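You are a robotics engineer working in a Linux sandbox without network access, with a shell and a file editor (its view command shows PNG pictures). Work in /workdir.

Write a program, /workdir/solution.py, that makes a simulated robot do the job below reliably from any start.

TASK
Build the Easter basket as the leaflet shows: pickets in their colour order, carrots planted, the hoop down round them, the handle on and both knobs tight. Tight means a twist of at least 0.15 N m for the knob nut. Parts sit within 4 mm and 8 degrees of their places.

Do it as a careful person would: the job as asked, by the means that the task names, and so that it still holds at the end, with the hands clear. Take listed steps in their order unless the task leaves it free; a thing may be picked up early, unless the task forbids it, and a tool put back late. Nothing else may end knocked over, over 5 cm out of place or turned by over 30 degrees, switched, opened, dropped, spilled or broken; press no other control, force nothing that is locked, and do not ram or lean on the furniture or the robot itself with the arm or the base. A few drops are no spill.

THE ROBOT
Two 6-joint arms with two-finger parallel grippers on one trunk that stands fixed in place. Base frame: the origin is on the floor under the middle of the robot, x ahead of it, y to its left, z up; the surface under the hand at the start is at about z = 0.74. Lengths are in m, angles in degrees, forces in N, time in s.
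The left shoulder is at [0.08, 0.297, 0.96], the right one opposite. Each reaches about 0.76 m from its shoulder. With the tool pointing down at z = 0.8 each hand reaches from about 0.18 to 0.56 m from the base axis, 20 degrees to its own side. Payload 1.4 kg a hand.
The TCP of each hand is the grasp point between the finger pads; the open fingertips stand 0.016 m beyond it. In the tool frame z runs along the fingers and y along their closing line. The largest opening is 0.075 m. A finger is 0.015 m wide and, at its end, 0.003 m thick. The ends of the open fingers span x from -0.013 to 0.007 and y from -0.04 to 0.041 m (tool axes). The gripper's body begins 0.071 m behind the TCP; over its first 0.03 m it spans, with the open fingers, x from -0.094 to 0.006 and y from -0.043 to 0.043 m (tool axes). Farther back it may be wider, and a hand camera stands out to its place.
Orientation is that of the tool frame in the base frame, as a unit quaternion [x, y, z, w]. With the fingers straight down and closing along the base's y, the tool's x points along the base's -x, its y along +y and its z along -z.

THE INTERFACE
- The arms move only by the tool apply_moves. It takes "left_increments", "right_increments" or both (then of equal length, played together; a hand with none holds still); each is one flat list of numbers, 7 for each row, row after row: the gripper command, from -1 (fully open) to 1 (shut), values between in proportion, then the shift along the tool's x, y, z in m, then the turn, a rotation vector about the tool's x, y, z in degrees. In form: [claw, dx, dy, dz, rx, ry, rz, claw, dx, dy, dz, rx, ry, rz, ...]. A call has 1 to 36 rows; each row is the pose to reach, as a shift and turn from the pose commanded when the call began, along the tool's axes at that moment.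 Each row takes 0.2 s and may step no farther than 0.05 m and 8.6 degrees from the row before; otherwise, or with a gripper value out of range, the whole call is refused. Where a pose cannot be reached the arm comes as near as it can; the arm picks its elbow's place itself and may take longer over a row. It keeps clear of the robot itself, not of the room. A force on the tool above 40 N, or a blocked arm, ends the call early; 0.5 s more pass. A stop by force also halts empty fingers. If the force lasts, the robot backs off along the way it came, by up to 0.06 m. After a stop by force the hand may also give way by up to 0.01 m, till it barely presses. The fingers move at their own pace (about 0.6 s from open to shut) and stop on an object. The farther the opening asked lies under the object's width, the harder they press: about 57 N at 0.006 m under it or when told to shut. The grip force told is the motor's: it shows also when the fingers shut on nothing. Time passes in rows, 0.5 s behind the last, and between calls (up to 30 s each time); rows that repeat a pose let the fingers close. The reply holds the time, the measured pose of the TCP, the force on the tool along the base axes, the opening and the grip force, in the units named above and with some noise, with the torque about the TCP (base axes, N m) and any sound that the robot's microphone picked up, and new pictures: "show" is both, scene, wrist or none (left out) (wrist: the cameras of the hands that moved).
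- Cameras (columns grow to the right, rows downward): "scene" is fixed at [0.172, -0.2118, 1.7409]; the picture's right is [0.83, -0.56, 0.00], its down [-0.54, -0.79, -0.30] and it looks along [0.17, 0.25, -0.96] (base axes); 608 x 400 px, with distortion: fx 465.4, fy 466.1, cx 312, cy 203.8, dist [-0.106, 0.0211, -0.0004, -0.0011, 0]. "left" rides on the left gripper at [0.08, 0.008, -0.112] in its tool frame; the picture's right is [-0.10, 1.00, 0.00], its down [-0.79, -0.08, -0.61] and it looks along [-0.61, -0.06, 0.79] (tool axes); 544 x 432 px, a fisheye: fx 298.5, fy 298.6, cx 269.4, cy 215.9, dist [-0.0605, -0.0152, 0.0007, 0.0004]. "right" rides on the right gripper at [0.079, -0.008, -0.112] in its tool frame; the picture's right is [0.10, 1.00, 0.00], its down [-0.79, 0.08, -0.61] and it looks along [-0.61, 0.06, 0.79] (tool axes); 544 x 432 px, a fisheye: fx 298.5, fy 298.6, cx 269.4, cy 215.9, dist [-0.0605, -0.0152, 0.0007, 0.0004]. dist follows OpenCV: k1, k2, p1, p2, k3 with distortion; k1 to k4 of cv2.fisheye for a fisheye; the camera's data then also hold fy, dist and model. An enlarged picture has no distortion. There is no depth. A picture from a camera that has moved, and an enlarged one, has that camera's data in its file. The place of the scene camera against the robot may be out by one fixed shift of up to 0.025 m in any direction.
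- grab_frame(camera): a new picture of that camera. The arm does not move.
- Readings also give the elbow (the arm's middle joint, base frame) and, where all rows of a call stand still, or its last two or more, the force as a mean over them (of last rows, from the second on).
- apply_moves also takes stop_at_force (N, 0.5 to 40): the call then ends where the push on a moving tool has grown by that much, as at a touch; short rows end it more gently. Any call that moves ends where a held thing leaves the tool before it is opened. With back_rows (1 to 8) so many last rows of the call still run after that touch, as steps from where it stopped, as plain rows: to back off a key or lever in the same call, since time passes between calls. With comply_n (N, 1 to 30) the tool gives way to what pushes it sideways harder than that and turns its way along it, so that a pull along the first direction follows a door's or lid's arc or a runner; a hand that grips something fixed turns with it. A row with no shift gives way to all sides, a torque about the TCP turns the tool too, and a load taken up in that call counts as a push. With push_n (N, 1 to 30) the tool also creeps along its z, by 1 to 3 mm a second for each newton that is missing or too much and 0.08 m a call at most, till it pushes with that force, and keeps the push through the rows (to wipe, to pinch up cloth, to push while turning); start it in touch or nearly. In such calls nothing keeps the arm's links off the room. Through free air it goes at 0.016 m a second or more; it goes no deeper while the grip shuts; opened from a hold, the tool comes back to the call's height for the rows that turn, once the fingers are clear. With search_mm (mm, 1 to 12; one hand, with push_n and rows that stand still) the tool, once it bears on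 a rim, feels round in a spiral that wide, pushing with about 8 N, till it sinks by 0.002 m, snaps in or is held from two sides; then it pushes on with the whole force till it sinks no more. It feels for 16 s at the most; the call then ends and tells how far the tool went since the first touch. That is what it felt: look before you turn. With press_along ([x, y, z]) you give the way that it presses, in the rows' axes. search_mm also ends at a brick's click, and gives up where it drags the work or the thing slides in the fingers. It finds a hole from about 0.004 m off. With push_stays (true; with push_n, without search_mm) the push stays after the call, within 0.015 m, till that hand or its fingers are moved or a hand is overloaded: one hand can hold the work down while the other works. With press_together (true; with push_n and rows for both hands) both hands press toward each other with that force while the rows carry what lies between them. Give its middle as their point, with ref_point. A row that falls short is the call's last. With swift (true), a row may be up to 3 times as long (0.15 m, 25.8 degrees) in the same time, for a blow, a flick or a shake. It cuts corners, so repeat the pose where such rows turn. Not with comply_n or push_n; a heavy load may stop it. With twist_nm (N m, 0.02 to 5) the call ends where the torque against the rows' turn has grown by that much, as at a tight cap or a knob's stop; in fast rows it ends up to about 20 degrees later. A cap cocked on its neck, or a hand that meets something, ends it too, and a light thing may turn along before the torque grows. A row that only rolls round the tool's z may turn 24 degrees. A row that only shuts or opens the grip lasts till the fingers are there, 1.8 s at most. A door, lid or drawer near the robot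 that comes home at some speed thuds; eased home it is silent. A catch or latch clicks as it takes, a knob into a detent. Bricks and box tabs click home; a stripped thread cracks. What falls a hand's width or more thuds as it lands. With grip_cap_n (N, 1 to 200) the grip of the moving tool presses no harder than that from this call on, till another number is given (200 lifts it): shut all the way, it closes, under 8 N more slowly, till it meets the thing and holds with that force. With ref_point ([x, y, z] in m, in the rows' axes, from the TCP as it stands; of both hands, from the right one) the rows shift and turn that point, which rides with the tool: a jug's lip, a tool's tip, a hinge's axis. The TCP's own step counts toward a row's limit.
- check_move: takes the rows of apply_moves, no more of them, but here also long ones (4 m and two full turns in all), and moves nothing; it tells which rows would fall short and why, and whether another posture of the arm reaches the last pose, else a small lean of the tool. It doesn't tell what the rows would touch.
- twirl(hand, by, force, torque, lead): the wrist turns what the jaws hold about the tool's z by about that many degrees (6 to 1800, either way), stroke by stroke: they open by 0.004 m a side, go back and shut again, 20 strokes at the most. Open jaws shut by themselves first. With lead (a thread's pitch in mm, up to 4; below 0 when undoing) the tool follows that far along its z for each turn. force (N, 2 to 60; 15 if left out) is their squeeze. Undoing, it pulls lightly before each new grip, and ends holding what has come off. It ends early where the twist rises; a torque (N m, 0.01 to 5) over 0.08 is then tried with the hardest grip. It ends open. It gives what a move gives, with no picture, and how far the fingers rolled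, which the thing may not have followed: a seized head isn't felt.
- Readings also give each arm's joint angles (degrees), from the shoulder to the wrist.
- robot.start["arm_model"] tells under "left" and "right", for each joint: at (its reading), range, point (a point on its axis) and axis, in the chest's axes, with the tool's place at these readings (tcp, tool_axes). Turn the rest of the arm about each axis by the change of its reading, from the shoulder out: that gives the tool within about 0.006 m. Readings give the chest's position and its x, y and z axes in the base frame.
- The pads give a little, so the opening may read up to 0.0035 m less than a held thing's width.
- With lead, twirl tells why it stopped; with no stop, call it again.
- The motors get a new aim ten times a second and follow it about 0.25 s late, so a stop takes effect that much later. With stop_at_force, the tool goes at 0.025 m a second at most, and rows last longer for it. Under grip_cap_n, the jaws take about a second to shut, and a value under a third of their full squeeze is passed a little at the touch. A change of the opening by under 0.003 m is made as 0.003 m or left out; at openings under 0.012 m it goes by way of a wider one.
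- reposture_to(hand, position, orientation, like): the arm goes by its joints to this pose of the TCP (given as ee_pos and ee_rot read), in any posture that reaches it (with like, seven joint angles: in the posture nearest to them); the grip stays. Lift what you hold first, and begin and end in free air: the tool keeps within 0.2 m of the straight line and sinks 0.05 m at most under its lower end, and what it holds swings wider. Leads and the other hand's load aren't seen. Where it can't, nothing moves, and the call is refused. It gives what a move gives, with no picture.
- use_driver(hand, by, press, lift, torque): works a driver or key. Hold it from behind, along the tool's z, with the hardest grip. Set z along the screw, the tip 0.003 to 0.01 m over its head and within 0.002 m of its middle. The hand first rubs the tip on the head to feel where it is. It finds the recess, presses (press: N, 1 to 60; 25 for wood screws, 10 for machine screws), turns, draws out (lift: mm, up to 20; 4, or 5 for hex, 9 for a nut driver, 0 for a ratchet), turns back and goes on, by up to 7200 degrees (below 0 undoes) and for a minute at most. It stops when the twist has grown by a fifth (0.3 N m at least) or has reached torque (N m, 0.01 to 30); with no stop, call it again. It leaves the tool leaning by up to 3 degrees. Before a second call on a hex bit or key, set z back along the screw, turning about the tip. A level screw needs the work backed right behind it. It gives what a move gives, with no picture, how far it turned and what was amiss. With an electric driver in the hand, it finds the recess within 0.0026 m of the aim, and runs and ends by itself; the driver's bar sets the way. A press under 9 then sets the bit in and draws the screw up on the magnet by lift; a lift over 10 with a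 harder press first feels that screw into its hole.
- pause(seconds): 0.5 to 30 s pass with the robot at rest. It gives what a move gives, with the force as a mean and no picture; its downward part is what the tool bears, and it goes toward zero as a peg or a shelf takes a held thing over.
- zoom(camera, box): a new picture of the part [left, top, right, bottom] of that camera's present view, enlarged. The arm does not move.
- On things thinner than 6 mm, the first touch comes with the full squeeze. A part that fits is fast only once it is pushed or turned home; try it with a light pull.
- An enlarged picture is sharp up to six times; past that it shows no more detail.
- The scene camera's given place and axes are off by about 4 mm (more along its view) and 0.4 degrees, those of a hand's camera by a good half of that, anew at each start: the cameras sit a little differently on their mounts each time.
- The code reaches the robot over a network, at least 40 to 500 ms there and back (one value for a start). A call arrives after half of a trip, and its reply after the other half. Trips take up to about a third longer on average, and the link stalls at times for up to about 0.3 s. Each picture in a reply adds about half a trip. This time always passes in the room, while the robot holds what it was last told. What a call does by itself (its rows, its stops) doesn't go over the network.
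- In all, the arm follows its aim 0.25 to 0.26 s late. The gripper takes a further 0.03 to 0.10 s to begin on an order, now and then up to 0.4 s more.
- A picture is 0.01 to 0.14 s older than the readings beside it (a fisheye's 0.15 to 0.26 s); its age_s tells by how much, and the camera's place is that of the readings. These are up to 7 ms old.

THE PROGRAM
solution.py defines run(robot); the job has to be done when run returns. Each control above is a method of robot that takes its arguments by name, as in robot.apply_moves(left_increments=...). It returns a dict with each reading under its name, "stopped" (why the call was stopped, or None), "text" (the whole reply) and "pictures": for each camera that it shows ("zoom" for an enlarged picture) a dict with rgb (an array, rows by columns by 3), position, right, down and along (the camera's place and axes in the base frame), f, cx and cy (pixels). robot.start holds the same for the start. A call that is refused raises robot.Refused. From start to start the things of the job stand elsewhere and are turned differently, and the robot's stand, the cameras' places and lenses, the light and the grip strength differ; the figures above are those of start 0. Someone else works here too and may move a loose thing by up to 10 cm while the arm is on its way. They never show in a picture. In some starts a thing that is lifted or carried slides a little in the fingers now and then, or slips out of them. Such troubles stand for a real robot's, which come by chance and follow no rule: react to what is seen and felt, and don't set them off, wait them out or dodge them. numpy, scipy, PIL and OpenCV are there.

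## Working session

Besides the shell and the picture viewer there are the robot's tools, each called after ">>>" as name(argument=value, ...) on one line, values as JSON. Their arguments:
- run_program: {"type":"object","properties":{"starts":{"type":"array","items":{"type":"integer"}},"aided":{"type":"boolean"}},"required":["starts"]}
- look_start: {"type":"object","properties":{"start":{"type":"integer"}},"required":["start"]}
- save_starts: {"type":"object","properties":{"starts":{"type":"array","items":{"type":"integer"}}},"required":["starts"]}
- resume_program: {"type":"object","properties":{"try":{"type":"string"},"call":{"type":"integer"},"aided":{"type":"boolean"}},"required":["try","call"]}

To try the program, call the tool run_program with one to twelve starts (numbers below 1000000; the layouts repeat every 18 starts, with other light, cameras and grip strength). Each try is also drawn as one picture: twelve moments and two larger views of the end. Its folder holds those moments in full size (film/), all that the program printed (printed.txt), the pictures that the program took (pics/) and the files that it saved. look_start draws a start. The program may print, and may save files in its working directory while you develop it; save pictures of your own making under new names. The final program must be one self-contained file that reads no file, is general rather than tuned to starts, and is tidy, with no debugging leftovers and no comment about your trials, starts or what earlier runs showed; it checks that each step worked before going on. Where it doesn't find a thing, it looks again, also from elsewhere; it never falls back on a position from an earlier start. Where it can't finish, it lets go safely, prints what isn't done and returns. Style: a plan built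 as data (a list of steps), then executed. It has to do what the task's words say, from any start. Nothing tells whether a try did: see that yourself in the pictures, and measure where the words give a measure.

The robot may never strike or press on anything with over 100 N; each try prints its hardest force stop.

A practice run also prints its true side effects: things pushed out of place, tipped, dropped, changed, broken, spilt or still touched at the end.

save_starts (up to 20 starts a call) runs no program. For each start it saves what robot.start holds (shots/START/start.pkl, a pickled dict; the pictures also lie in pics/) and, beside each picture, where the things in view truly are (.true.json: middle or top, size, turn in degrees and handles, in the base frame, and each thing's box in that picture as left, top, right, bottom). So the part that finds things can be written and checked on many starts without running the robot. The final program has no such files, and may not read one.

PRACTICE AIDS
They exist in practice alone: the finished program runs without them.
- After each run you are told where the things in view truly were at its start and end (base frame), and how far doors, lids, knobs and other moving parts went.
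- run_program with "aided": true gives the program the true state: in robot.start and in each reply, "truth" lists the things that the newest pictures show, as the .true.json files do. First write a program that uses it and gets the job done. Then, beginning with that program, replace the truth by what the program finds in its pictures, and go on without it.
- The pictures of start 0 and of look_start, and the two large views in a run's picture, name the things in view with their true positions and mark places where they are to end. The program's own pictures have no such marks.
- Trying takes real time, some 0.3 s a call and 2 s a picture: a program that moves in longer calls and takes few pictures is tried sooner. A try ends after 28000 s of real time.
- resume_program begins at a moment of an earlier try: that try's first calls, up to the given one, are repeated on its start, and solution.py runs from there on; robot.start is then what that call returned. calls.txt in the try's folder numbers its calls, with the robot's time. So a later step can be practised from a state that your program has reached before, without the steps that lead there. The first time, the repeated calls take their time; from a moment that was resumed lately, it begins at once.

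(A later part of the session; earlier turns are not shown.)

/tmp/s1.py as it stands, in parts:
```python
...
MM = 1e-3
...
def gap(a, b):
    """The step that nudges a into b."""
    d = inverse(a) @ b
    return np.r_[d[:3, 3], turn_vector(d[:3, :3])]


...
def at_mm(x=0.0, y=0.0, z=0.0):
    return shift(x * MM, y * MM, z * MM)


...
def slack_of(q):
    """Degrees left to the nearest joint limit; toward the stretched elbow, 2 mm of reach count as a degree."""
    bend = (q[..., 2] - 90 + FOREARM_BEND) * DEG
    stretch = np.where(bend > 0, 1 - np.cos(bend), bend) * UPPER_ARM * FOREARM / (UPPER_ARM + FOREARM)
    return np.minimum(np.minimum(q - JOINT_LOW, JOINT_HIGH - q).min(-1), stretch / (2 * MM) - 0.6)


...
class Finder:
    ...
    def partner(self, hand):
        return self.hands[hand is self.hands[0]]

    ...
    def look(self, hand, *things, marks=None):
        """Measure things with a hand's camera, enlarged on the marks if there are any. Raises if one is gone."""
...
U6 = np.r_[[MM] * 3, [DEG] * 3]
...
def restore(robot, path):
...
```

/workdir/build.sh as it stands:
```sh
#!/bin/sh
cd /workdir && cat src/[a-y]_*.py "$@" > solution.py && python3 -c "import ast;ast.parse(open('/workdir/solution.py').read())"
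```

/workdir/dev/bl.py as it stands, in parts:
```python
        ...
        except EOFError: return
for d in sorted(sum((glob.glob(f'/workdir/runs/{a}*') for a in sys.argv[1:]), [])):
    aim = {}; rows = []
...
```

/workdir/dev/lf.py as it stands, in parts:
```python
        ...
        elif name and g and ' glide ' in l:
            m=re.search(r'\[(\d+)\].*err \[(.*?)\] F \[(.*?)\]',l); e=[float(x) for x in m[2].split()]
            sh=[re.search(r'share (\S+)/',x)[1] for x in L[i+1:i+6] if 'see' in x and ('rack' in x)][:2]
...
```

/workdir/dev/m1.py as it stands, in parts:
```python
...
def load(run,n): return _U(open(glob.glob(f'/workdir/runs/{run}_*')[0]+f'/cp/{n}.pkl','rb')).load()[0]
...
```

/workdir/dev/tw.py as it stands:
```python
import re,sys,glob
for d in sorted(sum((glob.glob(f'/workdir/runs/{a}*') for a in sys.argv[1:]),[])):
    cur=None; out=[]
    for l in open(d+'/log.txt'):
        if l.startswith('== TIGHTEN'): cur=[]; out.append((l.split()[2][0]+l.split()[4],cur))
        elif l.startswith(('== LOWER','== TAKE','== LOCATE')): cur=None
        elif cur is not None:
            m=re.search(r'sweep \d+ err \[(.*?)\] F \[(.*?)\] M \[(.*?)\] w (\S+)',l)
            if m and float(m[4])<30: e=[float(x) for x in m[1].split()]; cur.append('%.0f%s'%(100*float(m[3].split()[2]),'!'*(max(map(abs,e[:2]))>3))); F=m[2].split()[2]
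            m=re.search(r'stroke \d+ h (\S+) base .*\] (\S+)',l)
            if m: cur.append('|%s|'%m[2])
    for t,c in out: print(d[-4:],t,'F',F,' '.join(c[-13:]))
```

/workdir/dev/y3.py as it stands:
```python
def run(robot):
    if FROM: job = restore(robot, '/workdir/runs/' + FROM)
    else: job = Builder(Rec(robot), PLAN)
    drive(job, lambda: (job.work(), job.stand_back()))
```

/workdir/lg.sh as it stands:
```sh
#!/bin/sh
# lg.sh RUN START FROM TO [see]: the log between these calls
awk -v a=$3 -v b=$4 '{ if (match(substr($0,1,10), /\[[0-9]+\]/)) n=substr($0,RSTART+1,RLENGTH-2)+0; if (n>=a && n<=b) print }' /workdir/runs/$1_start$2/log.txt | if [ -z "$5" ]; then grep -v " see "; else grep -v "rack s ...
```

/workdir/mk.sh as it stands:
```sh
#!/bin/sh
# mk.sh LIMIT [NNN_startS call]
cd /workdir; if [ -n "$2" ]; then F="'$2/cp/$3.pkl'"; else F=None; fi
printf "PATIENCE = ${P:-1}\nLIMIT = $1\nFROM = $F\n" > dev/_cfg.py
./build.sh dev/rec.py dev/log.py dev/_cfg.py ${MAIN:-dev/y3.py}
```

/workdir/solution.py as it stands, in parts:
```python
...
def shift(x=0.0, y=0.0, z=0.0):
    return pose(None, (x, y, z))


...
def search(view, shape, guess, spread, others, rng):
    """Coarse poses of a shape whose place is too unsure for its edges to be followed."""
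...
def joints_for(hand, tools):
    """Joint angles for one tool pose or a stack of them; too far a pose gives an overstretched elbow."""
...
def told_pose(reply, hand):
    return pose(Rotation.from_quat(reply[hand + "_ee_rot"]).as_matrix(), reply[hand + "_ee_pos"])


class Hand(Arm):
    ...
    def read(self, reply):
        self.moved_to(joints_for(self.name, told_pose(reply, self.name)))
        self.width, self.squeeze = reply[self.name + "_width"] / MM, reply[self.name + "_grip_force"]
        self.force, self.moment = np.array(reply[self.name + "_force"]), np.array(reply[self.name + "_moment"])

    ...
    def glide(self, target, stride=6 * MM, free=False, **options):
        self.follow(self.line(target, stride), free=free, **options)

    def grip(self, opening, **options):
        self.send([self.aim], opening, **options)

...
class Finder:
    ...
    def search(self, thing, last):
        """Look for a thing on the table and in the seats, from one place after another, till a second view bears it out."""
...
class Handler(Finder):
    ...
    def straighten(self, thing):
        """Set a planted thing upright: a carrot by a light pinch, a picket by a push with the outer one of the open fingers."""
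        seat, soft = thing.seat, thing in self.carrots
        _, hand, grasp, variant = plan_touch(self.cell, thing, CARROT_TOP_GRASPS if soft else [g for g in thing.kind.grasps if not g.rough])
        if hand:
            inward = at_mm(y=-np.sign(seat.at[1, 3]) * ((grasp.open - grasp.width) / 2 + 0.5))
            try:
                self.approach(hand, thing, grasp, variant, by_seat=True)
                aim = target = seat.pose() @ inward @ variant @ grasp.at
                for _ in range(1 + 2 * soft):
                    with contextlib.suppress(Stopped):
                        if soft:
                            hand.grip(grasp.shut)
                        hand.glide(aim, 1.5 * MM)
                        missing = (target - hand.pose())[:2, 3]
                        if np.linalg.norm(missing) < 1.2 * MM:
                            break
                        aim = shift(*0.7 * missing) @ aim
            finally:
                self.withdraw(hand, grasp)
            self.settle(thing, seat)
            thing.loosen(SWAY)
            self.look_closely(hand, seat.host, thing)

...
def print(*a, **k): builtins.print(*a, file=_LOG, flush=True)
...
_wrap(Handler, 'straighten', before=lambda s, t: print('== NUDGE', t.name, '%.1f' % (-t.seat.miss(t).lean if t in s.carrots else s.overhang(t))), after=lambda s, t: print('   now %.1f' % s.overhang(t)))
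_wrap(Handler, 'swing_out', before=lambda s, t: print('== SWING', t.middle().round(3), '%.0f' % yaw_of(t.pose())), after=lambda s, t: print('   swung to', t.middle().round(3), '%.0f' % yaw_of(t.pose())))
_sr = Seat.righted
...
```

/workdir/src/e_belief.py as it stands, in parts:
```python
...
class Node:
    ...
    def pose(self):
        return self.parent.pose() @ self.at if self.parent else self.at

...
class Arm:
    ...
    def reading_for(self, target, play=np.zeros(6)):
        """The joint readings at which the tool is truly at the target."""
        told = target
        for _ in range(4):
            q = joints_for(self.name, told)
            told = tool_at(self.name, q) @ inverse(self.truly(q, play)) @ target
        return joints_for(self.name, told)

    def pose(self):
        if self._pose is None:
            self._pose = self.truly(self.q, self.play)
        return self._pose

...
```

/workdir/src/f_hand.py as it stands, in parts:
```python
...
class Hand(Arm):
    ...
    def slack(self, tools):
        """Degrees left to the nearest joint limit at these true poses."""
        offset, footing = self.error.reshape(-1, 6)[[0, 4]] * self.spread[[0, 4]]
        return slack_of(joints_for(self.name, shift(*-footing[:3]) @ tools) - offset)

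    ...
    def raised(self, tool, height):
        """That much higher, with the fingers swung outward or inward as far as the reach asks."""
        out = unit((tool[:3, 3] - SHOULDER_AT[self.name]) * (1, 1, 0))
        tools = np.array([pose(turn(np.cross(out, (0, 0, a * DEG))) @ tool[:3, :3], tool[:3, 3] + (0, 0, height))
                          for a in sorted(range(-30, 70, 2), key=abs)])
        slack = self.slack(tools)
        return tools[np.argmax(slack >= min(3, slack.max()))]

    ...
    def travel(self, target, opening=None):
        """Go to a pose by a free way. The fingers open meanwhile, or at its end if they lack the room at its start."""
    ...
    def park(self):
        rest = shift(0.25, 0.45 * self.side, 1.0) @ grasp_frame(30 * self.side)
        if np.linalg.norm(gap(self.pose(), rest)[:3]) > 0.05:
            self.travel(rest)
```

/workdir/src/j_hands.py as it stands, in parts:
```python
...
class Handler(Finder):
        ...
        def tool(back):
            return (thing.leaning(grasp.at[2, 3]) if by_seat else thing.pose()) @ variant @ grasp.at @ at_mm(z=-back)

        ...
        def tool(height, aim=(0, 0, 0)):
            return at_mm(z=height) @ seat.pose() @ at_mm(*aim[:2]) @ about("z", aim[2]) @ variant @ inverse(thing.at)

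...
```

```bash
cd /workdir && ./lg.sh 073 2045 441 560 see | grep "carrot share\|==\|Trying\|FITTED\|worst\|now\|stopped in\|glide z9\|glide z8" | cut -c1-130 | head -70
```

```text
 [444] see r carrot share 0.94/0.94 n 27 moved [-0.1 -0.7 -0.2 1.2 -0.6 0.]
 [444] see r carrot share 0.90/0.91 n 44 moved [0.2 -0.4 0. 0.4 -0.7 0.]
 worst [0.8 0.4 0.7 3.7 0.8] carrots [np.float64(2.6), np.float64(2.6), np.float64(3.7)] 
== LOWER left lilac picket base [0.387 0.024 0.747]
Trying again: the left arm stopped: it fell short.
== LOWER left lilac picket base [0.387 0.024 0.747]
Trying again: the left arm stopped: it fell short.
== LOWER left lilac picket base [0.387 0.024 0.747]
Trying again: the left arm stopped: it fell short.
== LOWER left lilac picket picket rack [0.458 0.197 0.746]
Trying again: the picket rack is not where it was.
== LOCATE picket rack [0.527 0.179 0.749]
== LOWER left lilac picket picket rack [0.471 0.11 0.746]
[466] t861 l glide z89.7 err [-0.2 0.2 0.1 0. 0.1 -0.4] F [1.2 0.1 0.4] w 4.2 51.3
[467] t863 l glide z82.0 err [-0.2 0. 1.7 0.2 0.1 -0.3] F [-0.7 0.9 4.4] w 4.2 50.7
== TAKE left lilac picket tilt 10 [0.47 0.109 0.746]
[477] t878 l glide z88.9 err [-0.6 0.4 -1.1 0. 0.3 0.] F [3.6 -0.9 1.4] w 19.2 0.1
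[479] t879 l glide z89.0 err [-1.1 0.5 -1.8 0.1 0.2 -0.1] F [-4.3 2.2 0.2] w 19.2 0.1
== LOWER left lilac picket base [0.389 0.005 0.747]
== NO WITNESS
[488] t894 l glide z92.1 err [-1.1 1.2 9.9 -0.5 0.8 -0.] F [0.7 -0.6 8.1] w 4.2 50.9
[491] t897 l glide z92.2 err [-0.4 0.4 -0.1 -0.1 0.4 -0.] F [-0.2 1.8 1.6] w 4.2 50.9
[492] t898 l glide z85.2 err [-0.1 0.1 2.5 -0.1 0.3 0.] F [-2.5 1.7 4.7] w 4.2 51.5
FITTED ('lilac picket', array([-0. , 0.1, 0. , 0.5, -0.]))
== INSPECT
 [500] see l carrot share 0.98/0.98 n 18 moved [-0.1 0.2 0. 1.6 1.8 -0.]
 [500] see l carrot share 0.95/0.95 n 22 moved [-0.2 1.2 -0.4 -1.9 3. -0.]
 [500] see l carrot share 0.85/0.85 n 47 moved [0. -0.2 0.1 1.4 -0.1 0.]
 [500] see l carrot share 0.88/0.88 n 47 moved [0.1 -0.3 0.1 1.3 -0.1 0.1]
 [503] see r carrot share 0.83/0.83 n 50 moved [0.2 0.3 1.5 -0.3 1.9 -0.]
 [503] see r carrot share 0.86/0.86 n 44 moved [-0.5 0.3 -1. 3.1 2.8 0.1]
 [503] see r carrot share 0.94/0.94 n 49 moved [-1.2 -0.4 2.3 -1. -1.6 -0.]
 [503] see r carrot share 0.91/0.93 n 40 moved [-0. 0.7 1.3 0.5 2.1 -0.]
 worst [1. 0.7 0.7 3.7 0.7] carrots [np.float64(3.0), np.float64(3.5), np.float64(3.1)] [5.5 -4.7 0.1 5.5 -4.4 -5.3 0.5 1.1]
== INSPECT
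 [509] see r carrot share 0.86/0.86 n 51 moved [0.5 0.3 -0.7 1.5 -0.3 -0.]
 [509] see r carrot share 0.96/0.96 n 51 moved [-0.9 0. -0.9 -1.3 1.3 0.]
 [509] see r carrot share 0.94/0.94 n 46 moved [-0.5 0.4 -0.8 1.8 0. -0.]
 worst [0.8 0.8 0.9 3.8 0.8] carrots [np.float64(3.8), np.float64(3.3), np.float64(2.9)] [5.9 -4.4 0.1 3.8 -3.5 -5.4 1.3 0.9]
== NUDGE pink picket 5.9
[516] t934 r glide z90.2 err [-1.2 -0.6 -0.7 0.2 0.4 -0.2] F [0.4 0.4 0.4] w 18.6 0.1
[517] t937 r glide z89.6 err [-0.1 -0.4 -0.5 0.1 0.4 -0.] F [0.1 -1.6 1.4] w 18.6 0.1
 now 0.1
== NUDGE lilac picket 3.8
[526] t948 r glide z89.6 err [-1.7 -0.8 -1.1 0.2 0. -0.2] F [-2.3 -2. 1.] w 18.6 0.0
[527] t950 r glide z89.4 err [0.4 -0.1 -1.1 -0.1 0. -0.3] F [-0.8 -0.5 -0.8] w 18.6 0.0
 now 0.6
== TAKE right hoop tilt 5 [0.474 -0.21 0.739]
== LOWER right hoop base [0.429 -0.044 0.805]
FITTED ('hoop', array([-0.2, 0. , -0.2, 0.3, -0.]))
== INSPECT
== NO WITNESS
 [560] see l carrot share 0.93/0.93 n 52 moved [0.1 -0.5 -0.5 -4.9 -2.9 0.]
 [560] see l carrot share 0.86/0.87 n 54 moved [-0.4 0.7 -0.7 6.5 -1.3 -0.]
 [560] see l carrot share 0.97/0.97 n 55 moved [0.1 -1. -1. -6.4 -2.1 0.]
 worst [0.7 0.7 0.7 3.7 0.5] carrots [np.float64(2.2), np.float64(1.6), np.float64(2.1)] 
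```

```bash
cd /workdir && ./lg.sh 073 2045 441 462 | cut -c1-140 | head -40; grep -n "\[44[5-9]\]\|\[45[0-2]\]" runs/073_start2045/log.txt | grep apply_moves | cut -c1-420 | head -5; grep "picket rack share" runs/073_start2045/log.txt | head -12 | cut -c1-120
```

```text
[442] t757 r travel [0.338 0.019 0.993] err [1.3 0.8 0.5 0.1 -0.1 0.4] F [-0.4 -3.3 -1.] w 74.5 0.0
 worst [0.8 0.4 0.7 3.7 0.8] carrots [np.float64(2.6), np.float64(2.6), np.float64(3.7)] 
CHECKPOINT 444 fitted 10 real 8
== LOWER left lilac picket base [0.387 0.024 0.747]
Trying again: the left arm stopped: it fell short.
CHECKPOINT 446 fitted 10 real 49
== LOWER left lilac picket base [0.387 0.024 0.747]
Trying again: the left arm stopped: it fell short.
CHECKPOINT 448 fitted 10 real 96
== LOWER left lilac picket base [0.387 0.024 0.747]
Trying again: the left arm stopped: it fell short.
CHECKPOINT 450 fitted 10 real 125
== LOWER left lilac picket picket rack [0.458 0.197 0.746]
[451] t832 l travel [0.457 0.201 0.854] err [-0.4 -0.6 -0.4 -0.1 0.3 0.1] F [5.5 0.4 -0.8] w 4.2 50.8
Trying again: the picket rack is not where it was.
== LOCATE picket rack [0.527 0.179 0.749]
[453] t835 l glide z196.7 err [-0.5 0.6 -0.4 -0.3 -0.1 0.2] F [0.3 -0.2 -1.7] w 4.2 51.2
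[454] t837 l glide z278.8 err [-0. 0.3 0.3 -0.1 -0. 0.] F [-6.7 -0.5 -3.] w 4.2 51.2
[457] t844 l travel [0.25 0.45 1.] err [0.7 -1.7 0.7 0.3 0.3 0.4] F [1.6 0.9 0.9] w 4.2 51.0
[458] t848 r travel [0.25 -0.45 1.] err [1.6 -0.4 -0.4 0.2 -0. -0.2] F [2.7 0. 1.] w 74.5 0.1
 found at [0.504 0.101 0.749] lean 0 low -0.0
CHECKPOINT 459 fitted 10 real 149
== LOWER left lilac picket picket rack [0.471 0.11 0.746]
[460] t854 l travel [0.469 0.113 0.854] err [0.4 1.8 0.9 0. 0.1 -0.] F [0.1 0.6 0.5] w 4.2 51.1
[462] t858 r travel [0.311 0.026 0.985] err [-0.8 -1.3 -0.2 -0.1 0.2 -0.2] F [-1.4 -3.2 -1.9] w 74.5 0.0
   [443] see r picket rack share 0.98/0.98 n 131 moved [-4.2  3.  -1.  -0.   0.2 -0.7]
   [452] see l picket rack share 0.02/0.03 n 165 moved [-2.  -0.6  0.6 -0.1 -0.1 -0.1]
   [452] see l picket rack share 0.07/0.08 n 169 moved [15.9 -5.7  0.2 -0.  -0.   7.5]
   [455] see l picket rack share 0.28/0.29 n 112 moved [-0.6 -2.3 -9.5 -0.1  7.5  7.4]
   [455] see l picket rack share 1.00/1.00 n 90 moved [-0.1 14.8 -6.7 -1.6 -0.4 14.1]
   [455] see l picket rack share 0.07/0.08 n 137 moved [-13.2  -1.5   8.4  -1.    0.3   0.6]
   [455] see l picket rack share 0.25/0.27 n 114 moved [-7.9  2.7  1.1  0.9 -0.2 14.3]
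   [456] see r picket rack share 1.00/1.00 n 129 moved [-10.7   2.6   1.2  -0.6   1.5  -3. ]
   [456] see r picket rack share 0.89/0.92 n 142 moved [-19.8   0.9  -3.1  -3.4   7.7  -3.8]
   [456] see r picket rack share 1.00/1.00 n 122 moved [  6.   14.8   1.5   0.1  -0.1 -20.9]
   [456] see r picket rack share 1.00/1.00 n 129 moved [-18.7 -19.4   0.9  -1.1   1.9  18.8]
   [459] see s picket rack share 0.99/0.99 n 192 moved [-0.9  0.1 -0.5  0.1  0.2 -0.2]
```

```bash
cd /workdir && cat > dev/n3.py <<'E'
import pickle, sys
exec(open('/workdir/solution.py').read().split('# ---- dev harness')[0])
np.set_printoptions(precision=1, suppress=True, linewidth=200)
f = open('/workdir/runs/073_start2045/rec.pkl', 'rb')
for n in range(441, 453):
    m, kw, r = pickle.load(f)
    if 'left_ee_pos' in r:
        v = np.array(kw.get('left_increments', [0] * 7)).reshape(-1, 7)
        print(n, m, len(v), np.r_[v[-1, 1:4] * 1000, v[-1, 4:]], np.array(r['left_ee_pos']) * 1000, joints_for('left', told_pose(r, 'left')), r['left_force'], [l for l in r['text'].split('\n') if not l.startswith(('clock', 'left', 'right', 'chest'))])
E
python3 dev/n3.py | cut -c1-420
```

```text
441 start 1 [0 0 0 0 0 0] [596.7 224.9 826.2] [  0.9  75.   23.7  77.2 -43.7 -81.1] [2.9, 0.8, -1.4] []
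442 apply_moves 1 [0 0 0 0 0 0] [594.7 224.8 824.8] [  0.9  75.3  23.4  77.8 -43.7 -81.1] [-0.6, 0.7, -1.2] []
445 apply_moves 36 [-74.2 -91.   70.6 -21.5  24.2 -28.7] [547.8 147.9 834.7] [-17.3  53.   60.2  51.   -8.7 -35. ] [4.1, 2.8, 1.0] []
446 reposture_to 1 [0 0 0 0 0 0] [548.9 149.8 834.8] [-17.2  53.   60.1  51.   -8.3 -35.6] [-0.5, 0.0, 1.5] []
447 apply_moves 36 [ -16.  -167.   -62.3  -27.9  -15.2  -40.3] [537.5 135.  889.9] [-19.9  48.4  56.1  58.1  -4.8 -28.7] [5.3, -1.3, 0.2] []
448 reposture_to 1 [0 0 0 0 0 0] [537.3 135.1 888.8] [-19.8  48.7  55.8  58.3  -4.9 -28.7] [-0.8, 0.6, 0.8] []
449 apply_moves 36 [  28.1 -171.2  -13.4  -25.7  -20.7  -43.4] [537.3 135.1 889. ] [-19.8  48.7  55.8  58.4  -4.9 -28.7] [-0.8, -0.4, -0.5] []
450 reposture_to 1 [0 0 0 0 0 0] [537.2 135.2 888.9] [-19.8  48.6  55.9  58.3  -5.  -28.7] [0.9, -0.1, -0.2] []
451 apply_moves 13 [117.4 -16.6  -1.8  23.4 -26.5  25.9] [450.1 210.  848.1] [ -1.   31.6  98.7  45.5 -43.5 -78.1] [5.5, 0.4, -0.8] []
```

```bash
cd /workdir && python3 - <<'E'
import sys; sys.path.insert(0,'dev'); from ed import sub
sub('j', '''        clear, extra = at_mm(z=depth + 14) @ start, 0.0
''', '''        clear, extra = at_mm(z=depth + 14) @ start, 0.0
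        if hand.slack(clear) < 0:
            clear = hand.raised(start, (depth + 14) * MM)
''')
sub('j', '''        hand.travel(tool(seat.hover))
        self.look(hand, seat.host, thing)
''', '''        self.partner(hand).park()
        hand.travel(tool(seat.hover))
        self.look(hand, seat.host, thing)
''')
E
cat > dev/n4.py <<'E'
exec(open('/workdir/dev/q2.py').read().split('def why')[0])
job = restore(R, '/workdir/runs/072_start2045/cp/441.pkl'); h = job.hands[0]
start = h.pose(); clear = at_mm(z=27) @ start
P(h.slack(start), h.slack(clear), slack_of(h.reading_for(clear)), slack_of(h.q))
c = h.raised(start, 27 * MM); P(gap(clear, c) / U6, h.slack(c), slack_of(h.reading_for(c)))
E
P=12 ./mk.sh 11 072_start2045 463 && python3 dev/n4.py
```

```text
1.0796364754213772 -0.7394675475993351 -2.2718679171603635 0.28463937771289527
[ 0.     0.     0.    -2.736 -1.077  2.712] 6.278927780899739 5.445021118555559
```

>>> resume_program(try="072_start2045", call=463)

```text
start 2045: the program ran to its end; ended at 920 s after 78 calls; force stops 0; side effects: none; picture: runs/074_start2045/film.png
truly, at the start (base frame, m): basket base middle [0.522, 0.031, 0.816], turned -166.0 degrees; pink picket middle [0.533, 0.219, 0.791], turned -82.0 degrees; yellow picket middle [0.497, 0.162, 0.791], turned -82.0 degrees; blue picket middle [0.446, 0.206, 0.791], turned -82.0 degrees; lilac picket middle [0.577, 0.226, 0.791], turned -82.0 degrees; lilac picket middle [0.541, 0.168, 0.791], turned -82.0 degrees; blue picket middle [0.49, 0.213, 0.791], turned -82.0 degrees; yellow picket middle [0.454, 0.155, 0.791], turned -82.0 degrees; pink picket middle [0.585, 0.174, 0.791], turned -82.0 degrees; felt carrot middle [0.355, 0.256, 0.798], turned -90.0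 degrees; felt carrot middle [0.355, 0.2, 0.798], turned -90.0 degrees; felt carrot middle [0.355, 0.144, 0.798], turned -90.0 degrees; basket hoop middle [0.475, -0.178, 0.747], turned 111.0 degrees; basket handle middle [0.333, -0.176, 0.757], turned 94.0 degrees; knob nut middle [0.618, -0.199, 0.752], turned 157.0 degrees; knob nut middle [0.311, 0.076, 0.752], turned -144.0 degrees
truly, at the end (base frame, m): basket base middle [0.422, -0.019, 0.816], turned 9.0 degrees; pink picket middle [0.384, -0.069, 0.791], turned 8.0 degrees; yellow picket middle [0.415, -0.067, 0.791], turned 9.0 degrees; blue picket middle [0.445, -0.059, 0.791], turned 9.0 degrees; lilac picket middle [0.37, 0.015, 0.791], turned 9.0 degrees; lilac picket middle [0.476, -0.054, 0.791], turned 9.0 degrees; blue picket middle [0.4, 0.02, 0.791], turned 9.0 degrees; yellow picket middle [0.431, 0.025, 0.791], turned 9.0 degrees; pink picket middle [0.461, 0.03, 0.791], turned -171.0 degrees; felt carrot middle [0.463, -0.013, 0.798], turned 41.0 degrees; felt carrot middle [0.382, -0.026, 0.798], turned -50.0 degrees; felt carrot middle [0.423, -0.02, 0.798], turned -171.0 degrees; basket hoop middle [0.475, -0.178, 0.747], turned 111.0 degrees; basket handle middle [0.333, -0.176, 0.757], turned 94.0 degrees; knob nut middle [0.618, -0.199, 0.752], turned 157.0 degrees; knob nut middle [0.311, 0.076, 0.752], turned -144.0 degrees
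fitted 11 calls 541 real 155 busy 135
```

```bash
cd /workdir && ./lg.sh 074 2045 463 560 see | grep "==\|Trying\|FITTED\|worst\|now\|stopped in\|glide z9\|glide z8\|grip 18" | cut -c1-130 | head -70
```

```text
Trying again: the yellow picket is not where it was.
== LOCATE yellow picket [0.417 -0.073 0.793]
== INSPECT
 worst [1.1 0.7 0.9 3.8 1.4] carrots [] 
== NUDGE carrot -5.4
[491] t838 l glide z89.0 err [-1.9 1.2 -3.6 -0.6 0.6 0.4] F [-1.8 1.3 0.8] w 30.7 0.1
 [492] apply_moves stopped in row 1 (left hand): the held thing left the tool; the commanded pose is now the measured one stopped 
[493] t840 l grip 18 F [0.9 -1. -0.6] w 19.1 2.8
[494] t843 l glide z90.0 err [0.7 0.3 1.5 -0.1 -0.6 -0.1] F [5.1 -4.7 0.2] w 19.1 3.0
 now -40.5
FITTED ('carrot', array([-0.1, 0. , 0.1, 1.5, 0.]))
== NUDGE carrot -7.5
[508] t867 r glide z95.9 err [0.2 0.3 -2. 0.3 -0.3 -0.2] F [-2.9 -1.8 -0.2] w 30.7 0.1
 [509] apply_moves stopped in row 1 (right hand): the held thing left the tool; the commanded pose is now the measured one stopped
[510] t870 r grip 18 F [0.4 0.4 0.1] w 18.6 2.8
[511] t873 r glide z94.9 err [0.9 0.9 1.3 -0.3 -0.1 0.2] F [-1.1 -2.3 -0.6] w 18.7 2.9
[512] t874 r grip 18 F [-2.2 -2.6 0.2] w 18.7 2.9
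[513] t875 r glide z94.9 err [2. 1.7 1.9 -0.3 -0.2 0.1] F [1.4 1.3 -0.3] w 18.7 3.1
 now -41.3
FITTED ('carrot', array([-0.1, 0. , 0.1, 1.1, 0.]))
== INSPECT
== NO WITNESS
 worst [1. 0.7 0.9 3.7 1.4] carrots [np.float64(2.2), np.float64(2.2)] 
== NUDGE carrot -7.3
[528] t902 l glide z95.4 err [1.9 2.5 -1.9 -0.2 -0.1 -0.4] F [-1.4 0.5 2.1] w 30.7 0.1
 [529] apply_moves stopped in row 1 (left hand): the held thing left the tool; the commanded pose is now the measured one stopped 
[530] t904 l grip 18 F [-1.5 0.2 -0.5] w 18.6 3.5
[531] t907 l glide z95.0 err [-1.4 -0.9 1.1 -0.3 -0.4 -0.1] F [4.2 -3.1 -0.9] w 18.6 2.8
[532] t908 l grip 18 F [2.6 -3.8 0.1] w 18.6 3.2
[533] t909 l glide z95.0 err [-1.5 -1.4 1.6 -0.2 -0.2 -0.1] F [-6.2 4.4 -0.7] w 18.6 2.9
 now -40.3
FITTED ('carrot', array([-0.1, 0. , 0.1, 1.5, 0.]))
== INSPECT
== NO WITNESS
 worst [0.9 0.8 0.9 3.9 1.3] carrots [np.float64(2.5), np.float64(2.3), np.float64(2.1)] [0.3 0.5 -0.1 -0.1 0.4 6.1 0.2 0.4]
```

```bash
cd /workdir && python3 - <<'E'
import sys; sys.path.insert(0,'dev'); from ed import sub
sub('j', "        if hand.slack(clear) < 0:\n", "        if slack_of(hand.reading_for(clear)) < -1:\n")
sub('j', '''                aim = target = seat.pose() @ inward @ variant @ grasp.at
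                for _ in range(1 + 2 * soft):
                    with contextlib.suppress(Stopped):
                        if soft:
                            hand.grip(grasp.shut)
                        hand.glide(aim, 1.5 * MM)
                        missing = (target - hand.pose())[:2, 3]
                        if np.linalg.norm(missing) < 1.2 * MM:
                            break
                        aim = shift(*0.7 * missing) @ aim
''', '''                for _ in range(1 + 2 * soft):
                    with contextlib.suppress(Stopped):
                        if soft:
                            hand.grip(grasp.shut)
                        hand.glide(seat.pose() @ inward @ variant @ grasp.at, 1.5 * MM)
                        break
''')
E
cat src/z_main.py; cat > dev/ok.py <<'E'
"""ok.py RUN: short outline of troubles"""
import sys, glob, re
for d in sorted(sum((glob.glob(f'/workdir/runs/{a}*') for a in sys.argv[1:]), [])):
    out, n, nb = [], 0, 0
    for l in open(d + '/log.txt'):
        m = re.search(r'\[(\d+)\]', l[:12]); n = int(m[1]) if m else n
        if l.startswith('Trying'): out.append('%d:%s' % (n, l[18:70].strip().replace(' is not where it was.', ' LOST')))
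        elif l.startswith('== NUDGE carrot'): out.append('%d:Nc' % n)
        elif l.startswith(('== DIG', '== SWING', '== SIDE')): out.append('%d:%s' % (n, l[3:8]))
        elif 'BLOCKED' in l: nb = max(nb, int(l.split()[1]))
    print(d[-4:], 'L%d' % (int(d.split('start')[1]) % 18), 'b%d' % nb, '; '.join(out))
E
P=12 ./mk.sh 99 && python3 -c "import ast;ast.parse(open('solution.py').read())" && mkdir -p bak/ctx16b && cp -r src bak/ctx16b/
```

```text
def run(robot):
    builder = Builder(robot, PLAN)
    try:
        builder.work()
    except Exception as error:
        print(f"Stopped by {error!r}.")
    builder.stand_back()
    undone = [PLAN[k].title for k in builder.undone()]
    print(f"Not done: {', '.join(undone)}." if undone else "The basket is built.")
```

>>> run_program(starts=[2063,2053,2055,2056,2068,2069])

```text
start 2063: the program ran to its end; ended at 1228 s after 695 calls; force stops 0; side effects: none; picture: runs/075_start2063/film.png
truly, at the start (base frame, m): basket base middle [0.522, 0.031, 0.816], turned -166.0 degrees; pink picket middle [0.533, 0.219, 0.791], turned -82.0 degrees; yellow picket middle [0.498, 0.161, 0.791], turned -82.0 degrees; blue picket middle [0.446, 0.206, 0.791], turned -82.0 degrees; lilac picket middle [0.577, 0.226, 0.791], turned -82.0 degrees; lilac picket middle [0.541, 0.168, 0.791], turned -82.0 degrees; blue picket middle [0.49, 0.213, 0.791], turned -82.0 degrees; yellow picket middle [0.454, 0.155, 0.791], turned -82.0 degrees; pink picket middle [0.585, 0.174, 0.791], turned -82.0 degrees; felt carrot middle [0.355, 0.256, 0.798], turned -90.0 degrees; felt carrot middle [0.355, 0.2, 0.798], turned -90.0 degrees; felt carrot middle [0.355, 0.144, 0.798], turned -90.0 degrees; basket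 hoop middle [0.475, -0.178, 0.747], turned 111.0 degrees; basket handle middle [0.333, -0.176, 0.757], turned 94.0 degrees; knob nut middle [0.618, -0.199, 0.752], turned 157.0 degrees; knob nut middle [0.311, 0.076, 0.752], turned -145.0 degrees
truly, at the end (base frame, m): basket base middle [0.406, -0.008, 0.816], turned -178.0 degrees; pink picket middle [0.451, 0.036, 0.791], turned -178.0 degrees; yellow picket middle [0.392, -0.051, 0.791], turned 2.0 degrees; blue picket middle [0.39, 0.035, 0.791], turned -178.0 degrees; lilac picket middle [0.453, -0.048, 0.791], turned 2.0 degrees; lilac picket middle [0.358, 0.034, 0.791], turned -179.0 degrees; blue picket middle [0.422, -0.051, 0.791], turned 2.0 degrees; yellow picket middle [0.421, 0.035, 0.791], turned -178.0 degrees; pink picket middle [0.36, -0.052, 0.791], turned 2.0 degrees; felt carrot middle [0.365, -0.009, 0.798], turned -164.0 degrees; felt carrot middle [0.446, -0.007, 0.798], turned 91.0 degrees; felt carrot middle [0.406, -0.008, 0.798], turned -11.0 degrees; basket hoop middle [0.406, -0.008, 0.811], turned -178.0 degrees; basket handle middle [0.333, -0.176, 0.757], turned 94.0 degrees; knob nut middle [0.618, -0.199, 0.752], turned 157.0 degrees; knob nut middle [0.311, 0.076, 0.752], turned -145.0 degrees
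fitted 12 calls 695 real 1448 busy 1265

start 2053: the program ran to its end; ended at 1209 s after 748 calls; force stops 0; side effects: none; picture: runs/075_start2053/film.png
truly, at the start (base frame, m): basket base middle [0.449, -0.079, 0.816], turned -141.0 degrees; pink picket middle [0.477, 0.19, 0.791], turned -95.0 degrees; yellow picket middle [0.428, 0.142, 0.791], turned -95.0 degrees; blue picket middle [0.389, 0.197, 0.791], turned -95.0 degrees; lilac picket middle [0.52, 0.186, 0.791], turned -95.0 degrees; lilac picket middle [0.472, 0.138, 0.791], turned -95.0 degrees; blue picket middle [0.433, 0.194, 0.791], turned -95.0 degrees; yellow picket middle [0.384, 0.146, 0.791], turned -95.0 degrees; pink picket middle [0.516, 0.134, 0.791], turned -95.0 degrees; felt carrot middle [0.269, 0.158, 0.798], turned -92.0 degrees; felt carrot middle [0.267, 0.102, 0.798], turned -92.0 degrees; felt carrot middle [0.264, 0.047, 0.798], turned -92.0 degrees; basket hoop middle [0.456, -0.267, 0.747], turned -11.0 degrees; basket handle middle [0.295, -0.088, 0.757], turned -88.0 degrees; knob nut middle [0.236, -0.224, 0.752], turned -138.0 degrees; knob nut middle [0.351, -0.377, 0.752], turned -172.0 degrees
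truly, at the end (base frame, m): basket base middle [0.397, -0.061, 0.816], turned -77.0 degrees; pink picket middle [0.346, -0.025, 0.791], turned -77.0 degrees; yellow picket middle [0.442, -0.066, 0.791], turned 103.0 degrees; blue picket middle [0.358, -0.085, 0.791], turned -77.0 degrees; lilac picket middle [0.365, -0.115, 0.791], turned -77.0 degrees; lilac picket middle [0.427, -0.007, 0.791], turned -77.0 degrees; blue picket middle [0.436, -0.036, 0.791], turned -78.0 degrees; yellow picket middle [0.352, -0.055, 0.791], turned -78.0 degrees; pink picket middle [0.447, -0.097, 0.791], turned -77.0 degrees; felt carrot middle [0.397, -0.06, 0.798], turned -91.0 degrees; felt carrot middle [0.389, -0.021, 0.798], turned -137.0 degrees; felt carrot middle [0.406, -0.1, 0.798], turned -17.0 degrees; basket hoop middle [0.397, -0.06, 0.811], turned -77.0 degrees; basket handle middle [0.397, -0.061, 0.892], turned -78.0 degrees; knob nut middle [0.38, 0.015, 0.894], turned -125.0 degrees; knob nut middle [0.414, -0.137, 0.894], turned -63.0 degrees
fitted 15 calls 748 real 1654 busy 1534

start 2055: the program ran to its end; ended at 1336 s after 788 calls; force stops 0; side effects: none; picture: runs/075_start2055/film.png
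truly, at the start (base frame, m): basket base middle [0.428, -0.063, 0.816], turned -88.0 degrees; pink picket middle [0.467, 0.14, 0.791], turned -99.0 degrees; yellow picket middle [0.415, 0.095, 0.791], turned -99.0 degrees; blue picket middle [0.38, 0.153, 0.791], turned -99.0 degrees; lilac picket middle [0.51, 0.133, 0.791], turned -99.0 degrees; lilac picket middle [0.459, 0.089, 0.791], turned -99.0 degrees; blue picket middle [0.423, 0.147, 0.791], turned -99.0 degrees; yellow picket middle [0.372, 0.102, 0.791], turned -99.0 degrees; pink picket middle [0.502, 0.082, 0.791], turned -99.0 degrees; felt carrot middle [0.262, 0.07, 0.798], turned -95.0 degrees; felt carrot middle [0.258, 0.015, 0.798], turned -95.0 degrees; felt carrot middle [0.253, -0.041, 0.798], turned -95.0 degrees; basket hoop middle [0.461, -0.304, 0.747], turned 125.0 degrees; basket handle middle [0.208, 0.219, 0.757], turned -89.0 degrees; knob nut middle [0.529, -0.163, 0.752], turned -40.0 degrees; knob nut middle [0.226, -0.172, 0.752], turned 103.0 degrees
truly, at the end (base frame, m): basket base middle [0.369, -0.132, 0.816], turned 31.0 degrees; pink picket middle [0.352, -0.192, 0.791], turned 31.0 degrees; yellow picket middle [0.361, -0.088, 0.792], turned -149.0 degrees; blue picket middle [0.404, -0.161, 0.791], turned 31.0 degrees; lilac picket middle [0.431, -0.145, 0.791], turned 31.0 degrees; lilac picket middle [0.307, -0.119, 0.791], turned 31.0 degrees; blue picket middle [0.333, -0.103, 0.791], turned -149.0 degrees; yellow picket middle [0.378, -0.177, 0.791], turned 31.0 degrees; pink picket middle [0.386, -0.071, 0.791], turned -149.0 degrees; felt carrot middle [0.369, -0.131, 0.798], turned 17.0 degrees; felt carrot middle [0.333, -0.158, 0.798], turned -27.0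 degrees; felt carrot middle [0.404, -0.111, 0.798], turned 88.0 degrees; basket hoop middle [0.369, -0.132, 0.811], turned -149.0 degrees; basket handle middle [0.369, -0.131, 0.892], turned -149.0 degrees; knob nut middle [0.302, -0.172, 0.894], turned 69.0 degrees; knob nut middle [0.436, -0.091, 0.894], turned 37.0 degrees
fitted 15 calls 788 real 1712 busy 1543

start 2056: the program ran to its end; ended at 1472 s after 819 calls; force stops 0; side effects: none; picture: runs/075_start2056/film.png
truly, at the start (base frame, m): basket base middle [0.549, 0.055, 0.816], turned -81.0 degrees; pink picket middle [0.566, 0.301, 0.791], turned -89.0 degrees; yellow picket middle [0.523, 0.248, 0.791], turned -89.0 degrees; blue picket middle [0.478, 0.3, 0.791], turned -89.0 degrees; lilac picket middle [0.61, 0.302, 0.791], turned -89.0 degrees; lilac picket middle [0.567, 0.249, 0.791], turned -89.0 degrees; blue picket middle [0.522, 0.3, 0.791], turned -89.0 degrees; yellow picket middle [0.479, 0.248, 0.791], turned -89.0 degrees; pink picket middle [0.611, 0.25, 0.791], turned -89.0 degrees; felt carrot middle [0.355, 0.264, 0.798], turned -100.0 degrees; felt carrot middle [0.345, 0.209, 0.798], turned -100.0 degrees; felt carrot middle [0.336, 0.153, 0.798], turned -100.0 degrees; basket hoop middle [0.45, -0.167, 0.747], turned 72.0 degrees; basket handle middle [0.421, 0.102, 0.757], turned -91.0 degrees; knob nut middle [0.638, -0.08, 0.752], turned 84.0 degrees; knob nut middle [0.334, 0.047, 0.752], turned 33.0 degrees
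truly, at the end (base frame, m): basket base middle [0.419, -0.129, 0.816], turned -103.0 degrees; pink picket middle [0.387, -0.074, 0.791], turned -102.0 degrees; yellow picket middle [0.38, -0.104, 0.791], turned 78.0 degrees; blue picket middle [0.374, -0.134, 0.791], turned -103.0 degrees; lilac picket middle [0.471, -0.093, 0.791], turned -103.0 degrees; lilac picket middle [0.366, -0.165, 0.791], turned 77.0 degrees; blue picket middle [0.462, -0.123, 0.791], turned -103.0 degrees; yellow picket middle [0.455, -0.153, 0.791], turned -103.0 degrees; pink picket middle [0.45, -0.184, 0.791], turned -103.0 degrees; felt carrot middle [0.428, -0.09, 0.798], turned -163.0 degrees; felt carrot middle [0.41, -0.168, 0.798], turned -43.0 degrees; felt carrot middle [0.418, -0.128, 0.798], turned 65.0 degrees; basket hoop middle [0.418, -0.129, 0.811], turned 77.0 degrees; basket handle middle [0.419, -0.129, 0.892], turned -103.0 degrees; knob nut middle [0.436, -0.053, 0.894], turned 93.0 degrees; knob nut middle [0.402, -0.205, 0.894], turned -35.0 degrees
fitted 15 calls 819 real 1857 busy 1699

start 2068: the program ran to its end; ended at 1821 s after 1131 calls; force stops 0; side effects: none; picture: runs/075_start2068/film.png
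truly, at the start (base frame, m): basket base middle [0.563, -0.038, 0.816], turned -68.0 degrees; pink picket middle [0.581, 0.199, 0.791], turned -87.0 degrees; yellow picket middle [0.54, 0.144, 0.791], turned -87.0 degrees; blue picket middle [0.493, 0.194, 0.791], turned -87.0 degrees; lilac picket middle [0.624, 0.201, 0.791], turned -87.0 degrees; lilac picket middle [0.583, 0.147, 0.791], turned -87.0 degrees; blue picket middle [0.537, 0.196, 0.791], turned -87.0 degrees; yellow picket middle [0.496, 0.142, 0.791], turned -87.0 degrees; pink picket middle [0.627, 0.149, 0.791], turned -87.0 degrees; felt carrot middle [0.355, 0.186, 0.798], turned -100.0 degrees; felt carrot middle [0.345, 0.131, 0.798], turned -100.0 degrees; felt carrot middle [0.336, 0.076, 0.798], turned -100.0 degrees; basket hoop middle [0.562, -0.27, 0.747], turned 149.0 degrees; basket handle middle [0.426, 0.103, 0.757], turned -102.0 degrees; knob nut middle [0.35, -0.1, 0.752], turned -29.0 degrees; knob nut middle [0.296, -0.238, 0.752], turned -121.0 degrees
truly, at the end (base frame, m): basket base middle [0.448, -0.147, 0.816], turned 37.0 degrees; pink picket middle [0.435, -0.207, 0.791], turned 37.0 degrees; yellow picket middle [0.435, -0.103, 0.791], turned -144.0 degrees; blue picket middle [0.484, -0.17, 0.791], turned 37.0 degrees; lilac picket middle [0.385, -0.14, 0.791], turned -143.0 degrees; lilac picket middle [0.511, -0.153, 0.791], turned 37.0 degrees; blue picket middle [0.41, -0.121, 0.791], turned -143.0 degrees; yellow picket middle [0.459, -0.189, 0.791], turned 37.0 degrees; pink picket middle [0.459, -0.084, 0.791], turned -143.0 degrees; felt carrot middle [0.448, -0.147, 0.798], turned 16.0 degrees; felt carrot middle [0.416, -0.17, 0.798], turned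 19.0 degrees; felt carrot middle [0.48, -0.123, 0.798], turned 67.0 degrees; basket hoop middle [0.447, -0.147, 0.811], turned -143.0 degrees; basket handle middle [0.448, -0.145, 0.892], turned -143.0 degrees; knob nut middle [0.385, -0.193, 0.894], turned -33.0 degrees; knob nut middle [0.51, -0.1, 0.895], turned 74.0 degrees
fitted 15 calls 1131 real 2255 busy 2022

start 2069: the program ran to its end; ended at 1380 s after 823 calls; force stops 0; side effects: none; picture: runs/075_start2069/film.png
truly, at the start (base frame, m): basket base middle [0.543, 0.13, 0.816], turned 168.0 degrees; pink picket middle [0.561, 0.306, 0.791], turned -98.0 degrees; yellow picket middle [0.51, 0.261, 0.791], turned -98.0 degrees; blue picket middle [0.474, 0.319, 0.791], turned -98.0 degrees; lilac picket middle [0.605, 0.3, 0.791], turned -98.0 degrees; lilac picket middle [0.554, 0.255, 0.791], turned -98.0 degrees; blue picket middle [0.518, 0.313, 0.791], turned -98.0 degrees; yellow picket middle [0.467, 0.267, 0.791], turned -98.0 degrees; pink picket middle [0.597, 0.249, 0.791], turned -98.0 degrees; felt carrot middle [0.357, 0.225, 0.798], turned -87.0 degrees; felt carrot middle [0.36, 0.169, 0.798], turned -87.0 degrees; felt carrot middle [0.363, 0.113, 0.798], turned -87.0 degrees; basket hoop middle [0.503, -0.161, 0.747], turned 0.0 degrees; basket handle middle [0.3, 0.035, 0.757], turned -94.0 degrees; knob nut middle [0.299, -0.124, 0.752], turned 29.0 degrees; knob nut middle [0.622, -0.01, 0.752], turned 65.0 degrees
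truly, at the end (base frame, m): basket base middle [0.405, -0.04, 0.816], turned -95.0 degrees; pink picket middle [0.366, 0.011, 0.791], turned -95.0 degrees; yellow picket middle [0.446, -0.06, 0.791], turned -95.0 degrees; blue picket middle [0.36, -0.051, 0.791], turned -95.0 degrees; lilac picket middle [0.452, 0.002, 0.791], turned -95.0 degrees; lilac picket middle [0.357, -0.082, 0.791], turned -95.0 degrees; blue picket middle [0.449, -0.029, 0.791], turned 85.0 degrees; yellow picket middle [0.363, -0.02, 0.791], turned -95.0 degrees; pink picket middle [0.443, -0.09, 0.791], turned -95.0 degrees; felt carrot middle [0.409, 0.0, 0.798], turned -156.0 degrees; felt carrot middle [0.401, -0.079, 0.798], turned -36.0 degrees; felt carrot middle [0.405, -0.04, 0.798], turned 84.0 degrees; basket hoop middle [0.404, -0.04, 0.811], turned 85.0 degrees; basket handle middle [0.404, -0.04, 0.892], turned -95.0 degrees; knob nut middle [0.397, -0.118, 0.894], turned -40.0 degrees; knob nut middle [0.412, 0.038, 0.894], turned 103.0 degrees
fitted 15 calls 823 real 1801 busy 1661
```

```bash
cd /workdir && python3 dev/ok.py 075 | cut -c1-700; python3 dev/tw.py 075
```

```text
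2053 L1 b3 
2055 L3 b1 334:yellow picket LOST; 395:SWING; 407:SWING
2056 L4 b1 
2063 L11 b5 173:left arm stopped: it fell short.; 183:left arm stopped: it fell short.; 193:left arm stopped: it fell short.; 322:picket rack LOST; 332:of reach.; 356:lilac picket LOST; 565:yellow picket LOST; 575:yellow picket LOST; 588:yellow picket LOST; 601:yellow picket LOST; 612:yellow picket LOST; 623:yellow picket LOST; 634:yellow picket LOST; 647:yellow picket LOST; 658:yellow picket LOST; 669:yellow picket LOST; 682:yellow picket LOST; 693:yellow picket LOST
2068 L16 b20 168:pink picket stops short of its seat.; 317:carrot LOST; 358:DIG c; 626:pink picket does not go down.
2069 L17 b1 
2053 r5 F 19.5 7 7 4 |102.8| 5 4 6 13 7 12 28 32 |102.7|
2053 l5 F 19.5 5 5 2 3 |101.8| 9 5 5 2 8 12 31 |101.9|
2055 r5 F 16.8 5 2 |-134.8| 8 4 8 9 7 5 17 24 51 |-134.8|
2055 r5 F 16.8 11 9 7 |-148.3| 1 6 6 9 6 16 28 36 |-148.6|
2056 r5 F 17.7 8 7 |89.7| 5 4 6 5 9 11 28 29 34 |89.5|
2056 r5 F 17.7 7 5 7 |86.6| 5 5 6 8 9 9 25 31 |86.9|
2068 r5 F 21.6 2 1 9 |-134.8| 9 10 8 9 7 16 30 37 |-134.7|
2068 r25 F 21.6 10 9! 5 3 4 1 |-137.7| 6 3! 4 15 35 |-137.7|
2069 r5 F 19.3 9 4 6 |88.9| 6 2 6 5 6 16 26 33 |88.9|
2069 l5 F 19.3 3 3 0 |82.5| 3 7 7 2 10 21 |82.6| 39 |82.7|
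```

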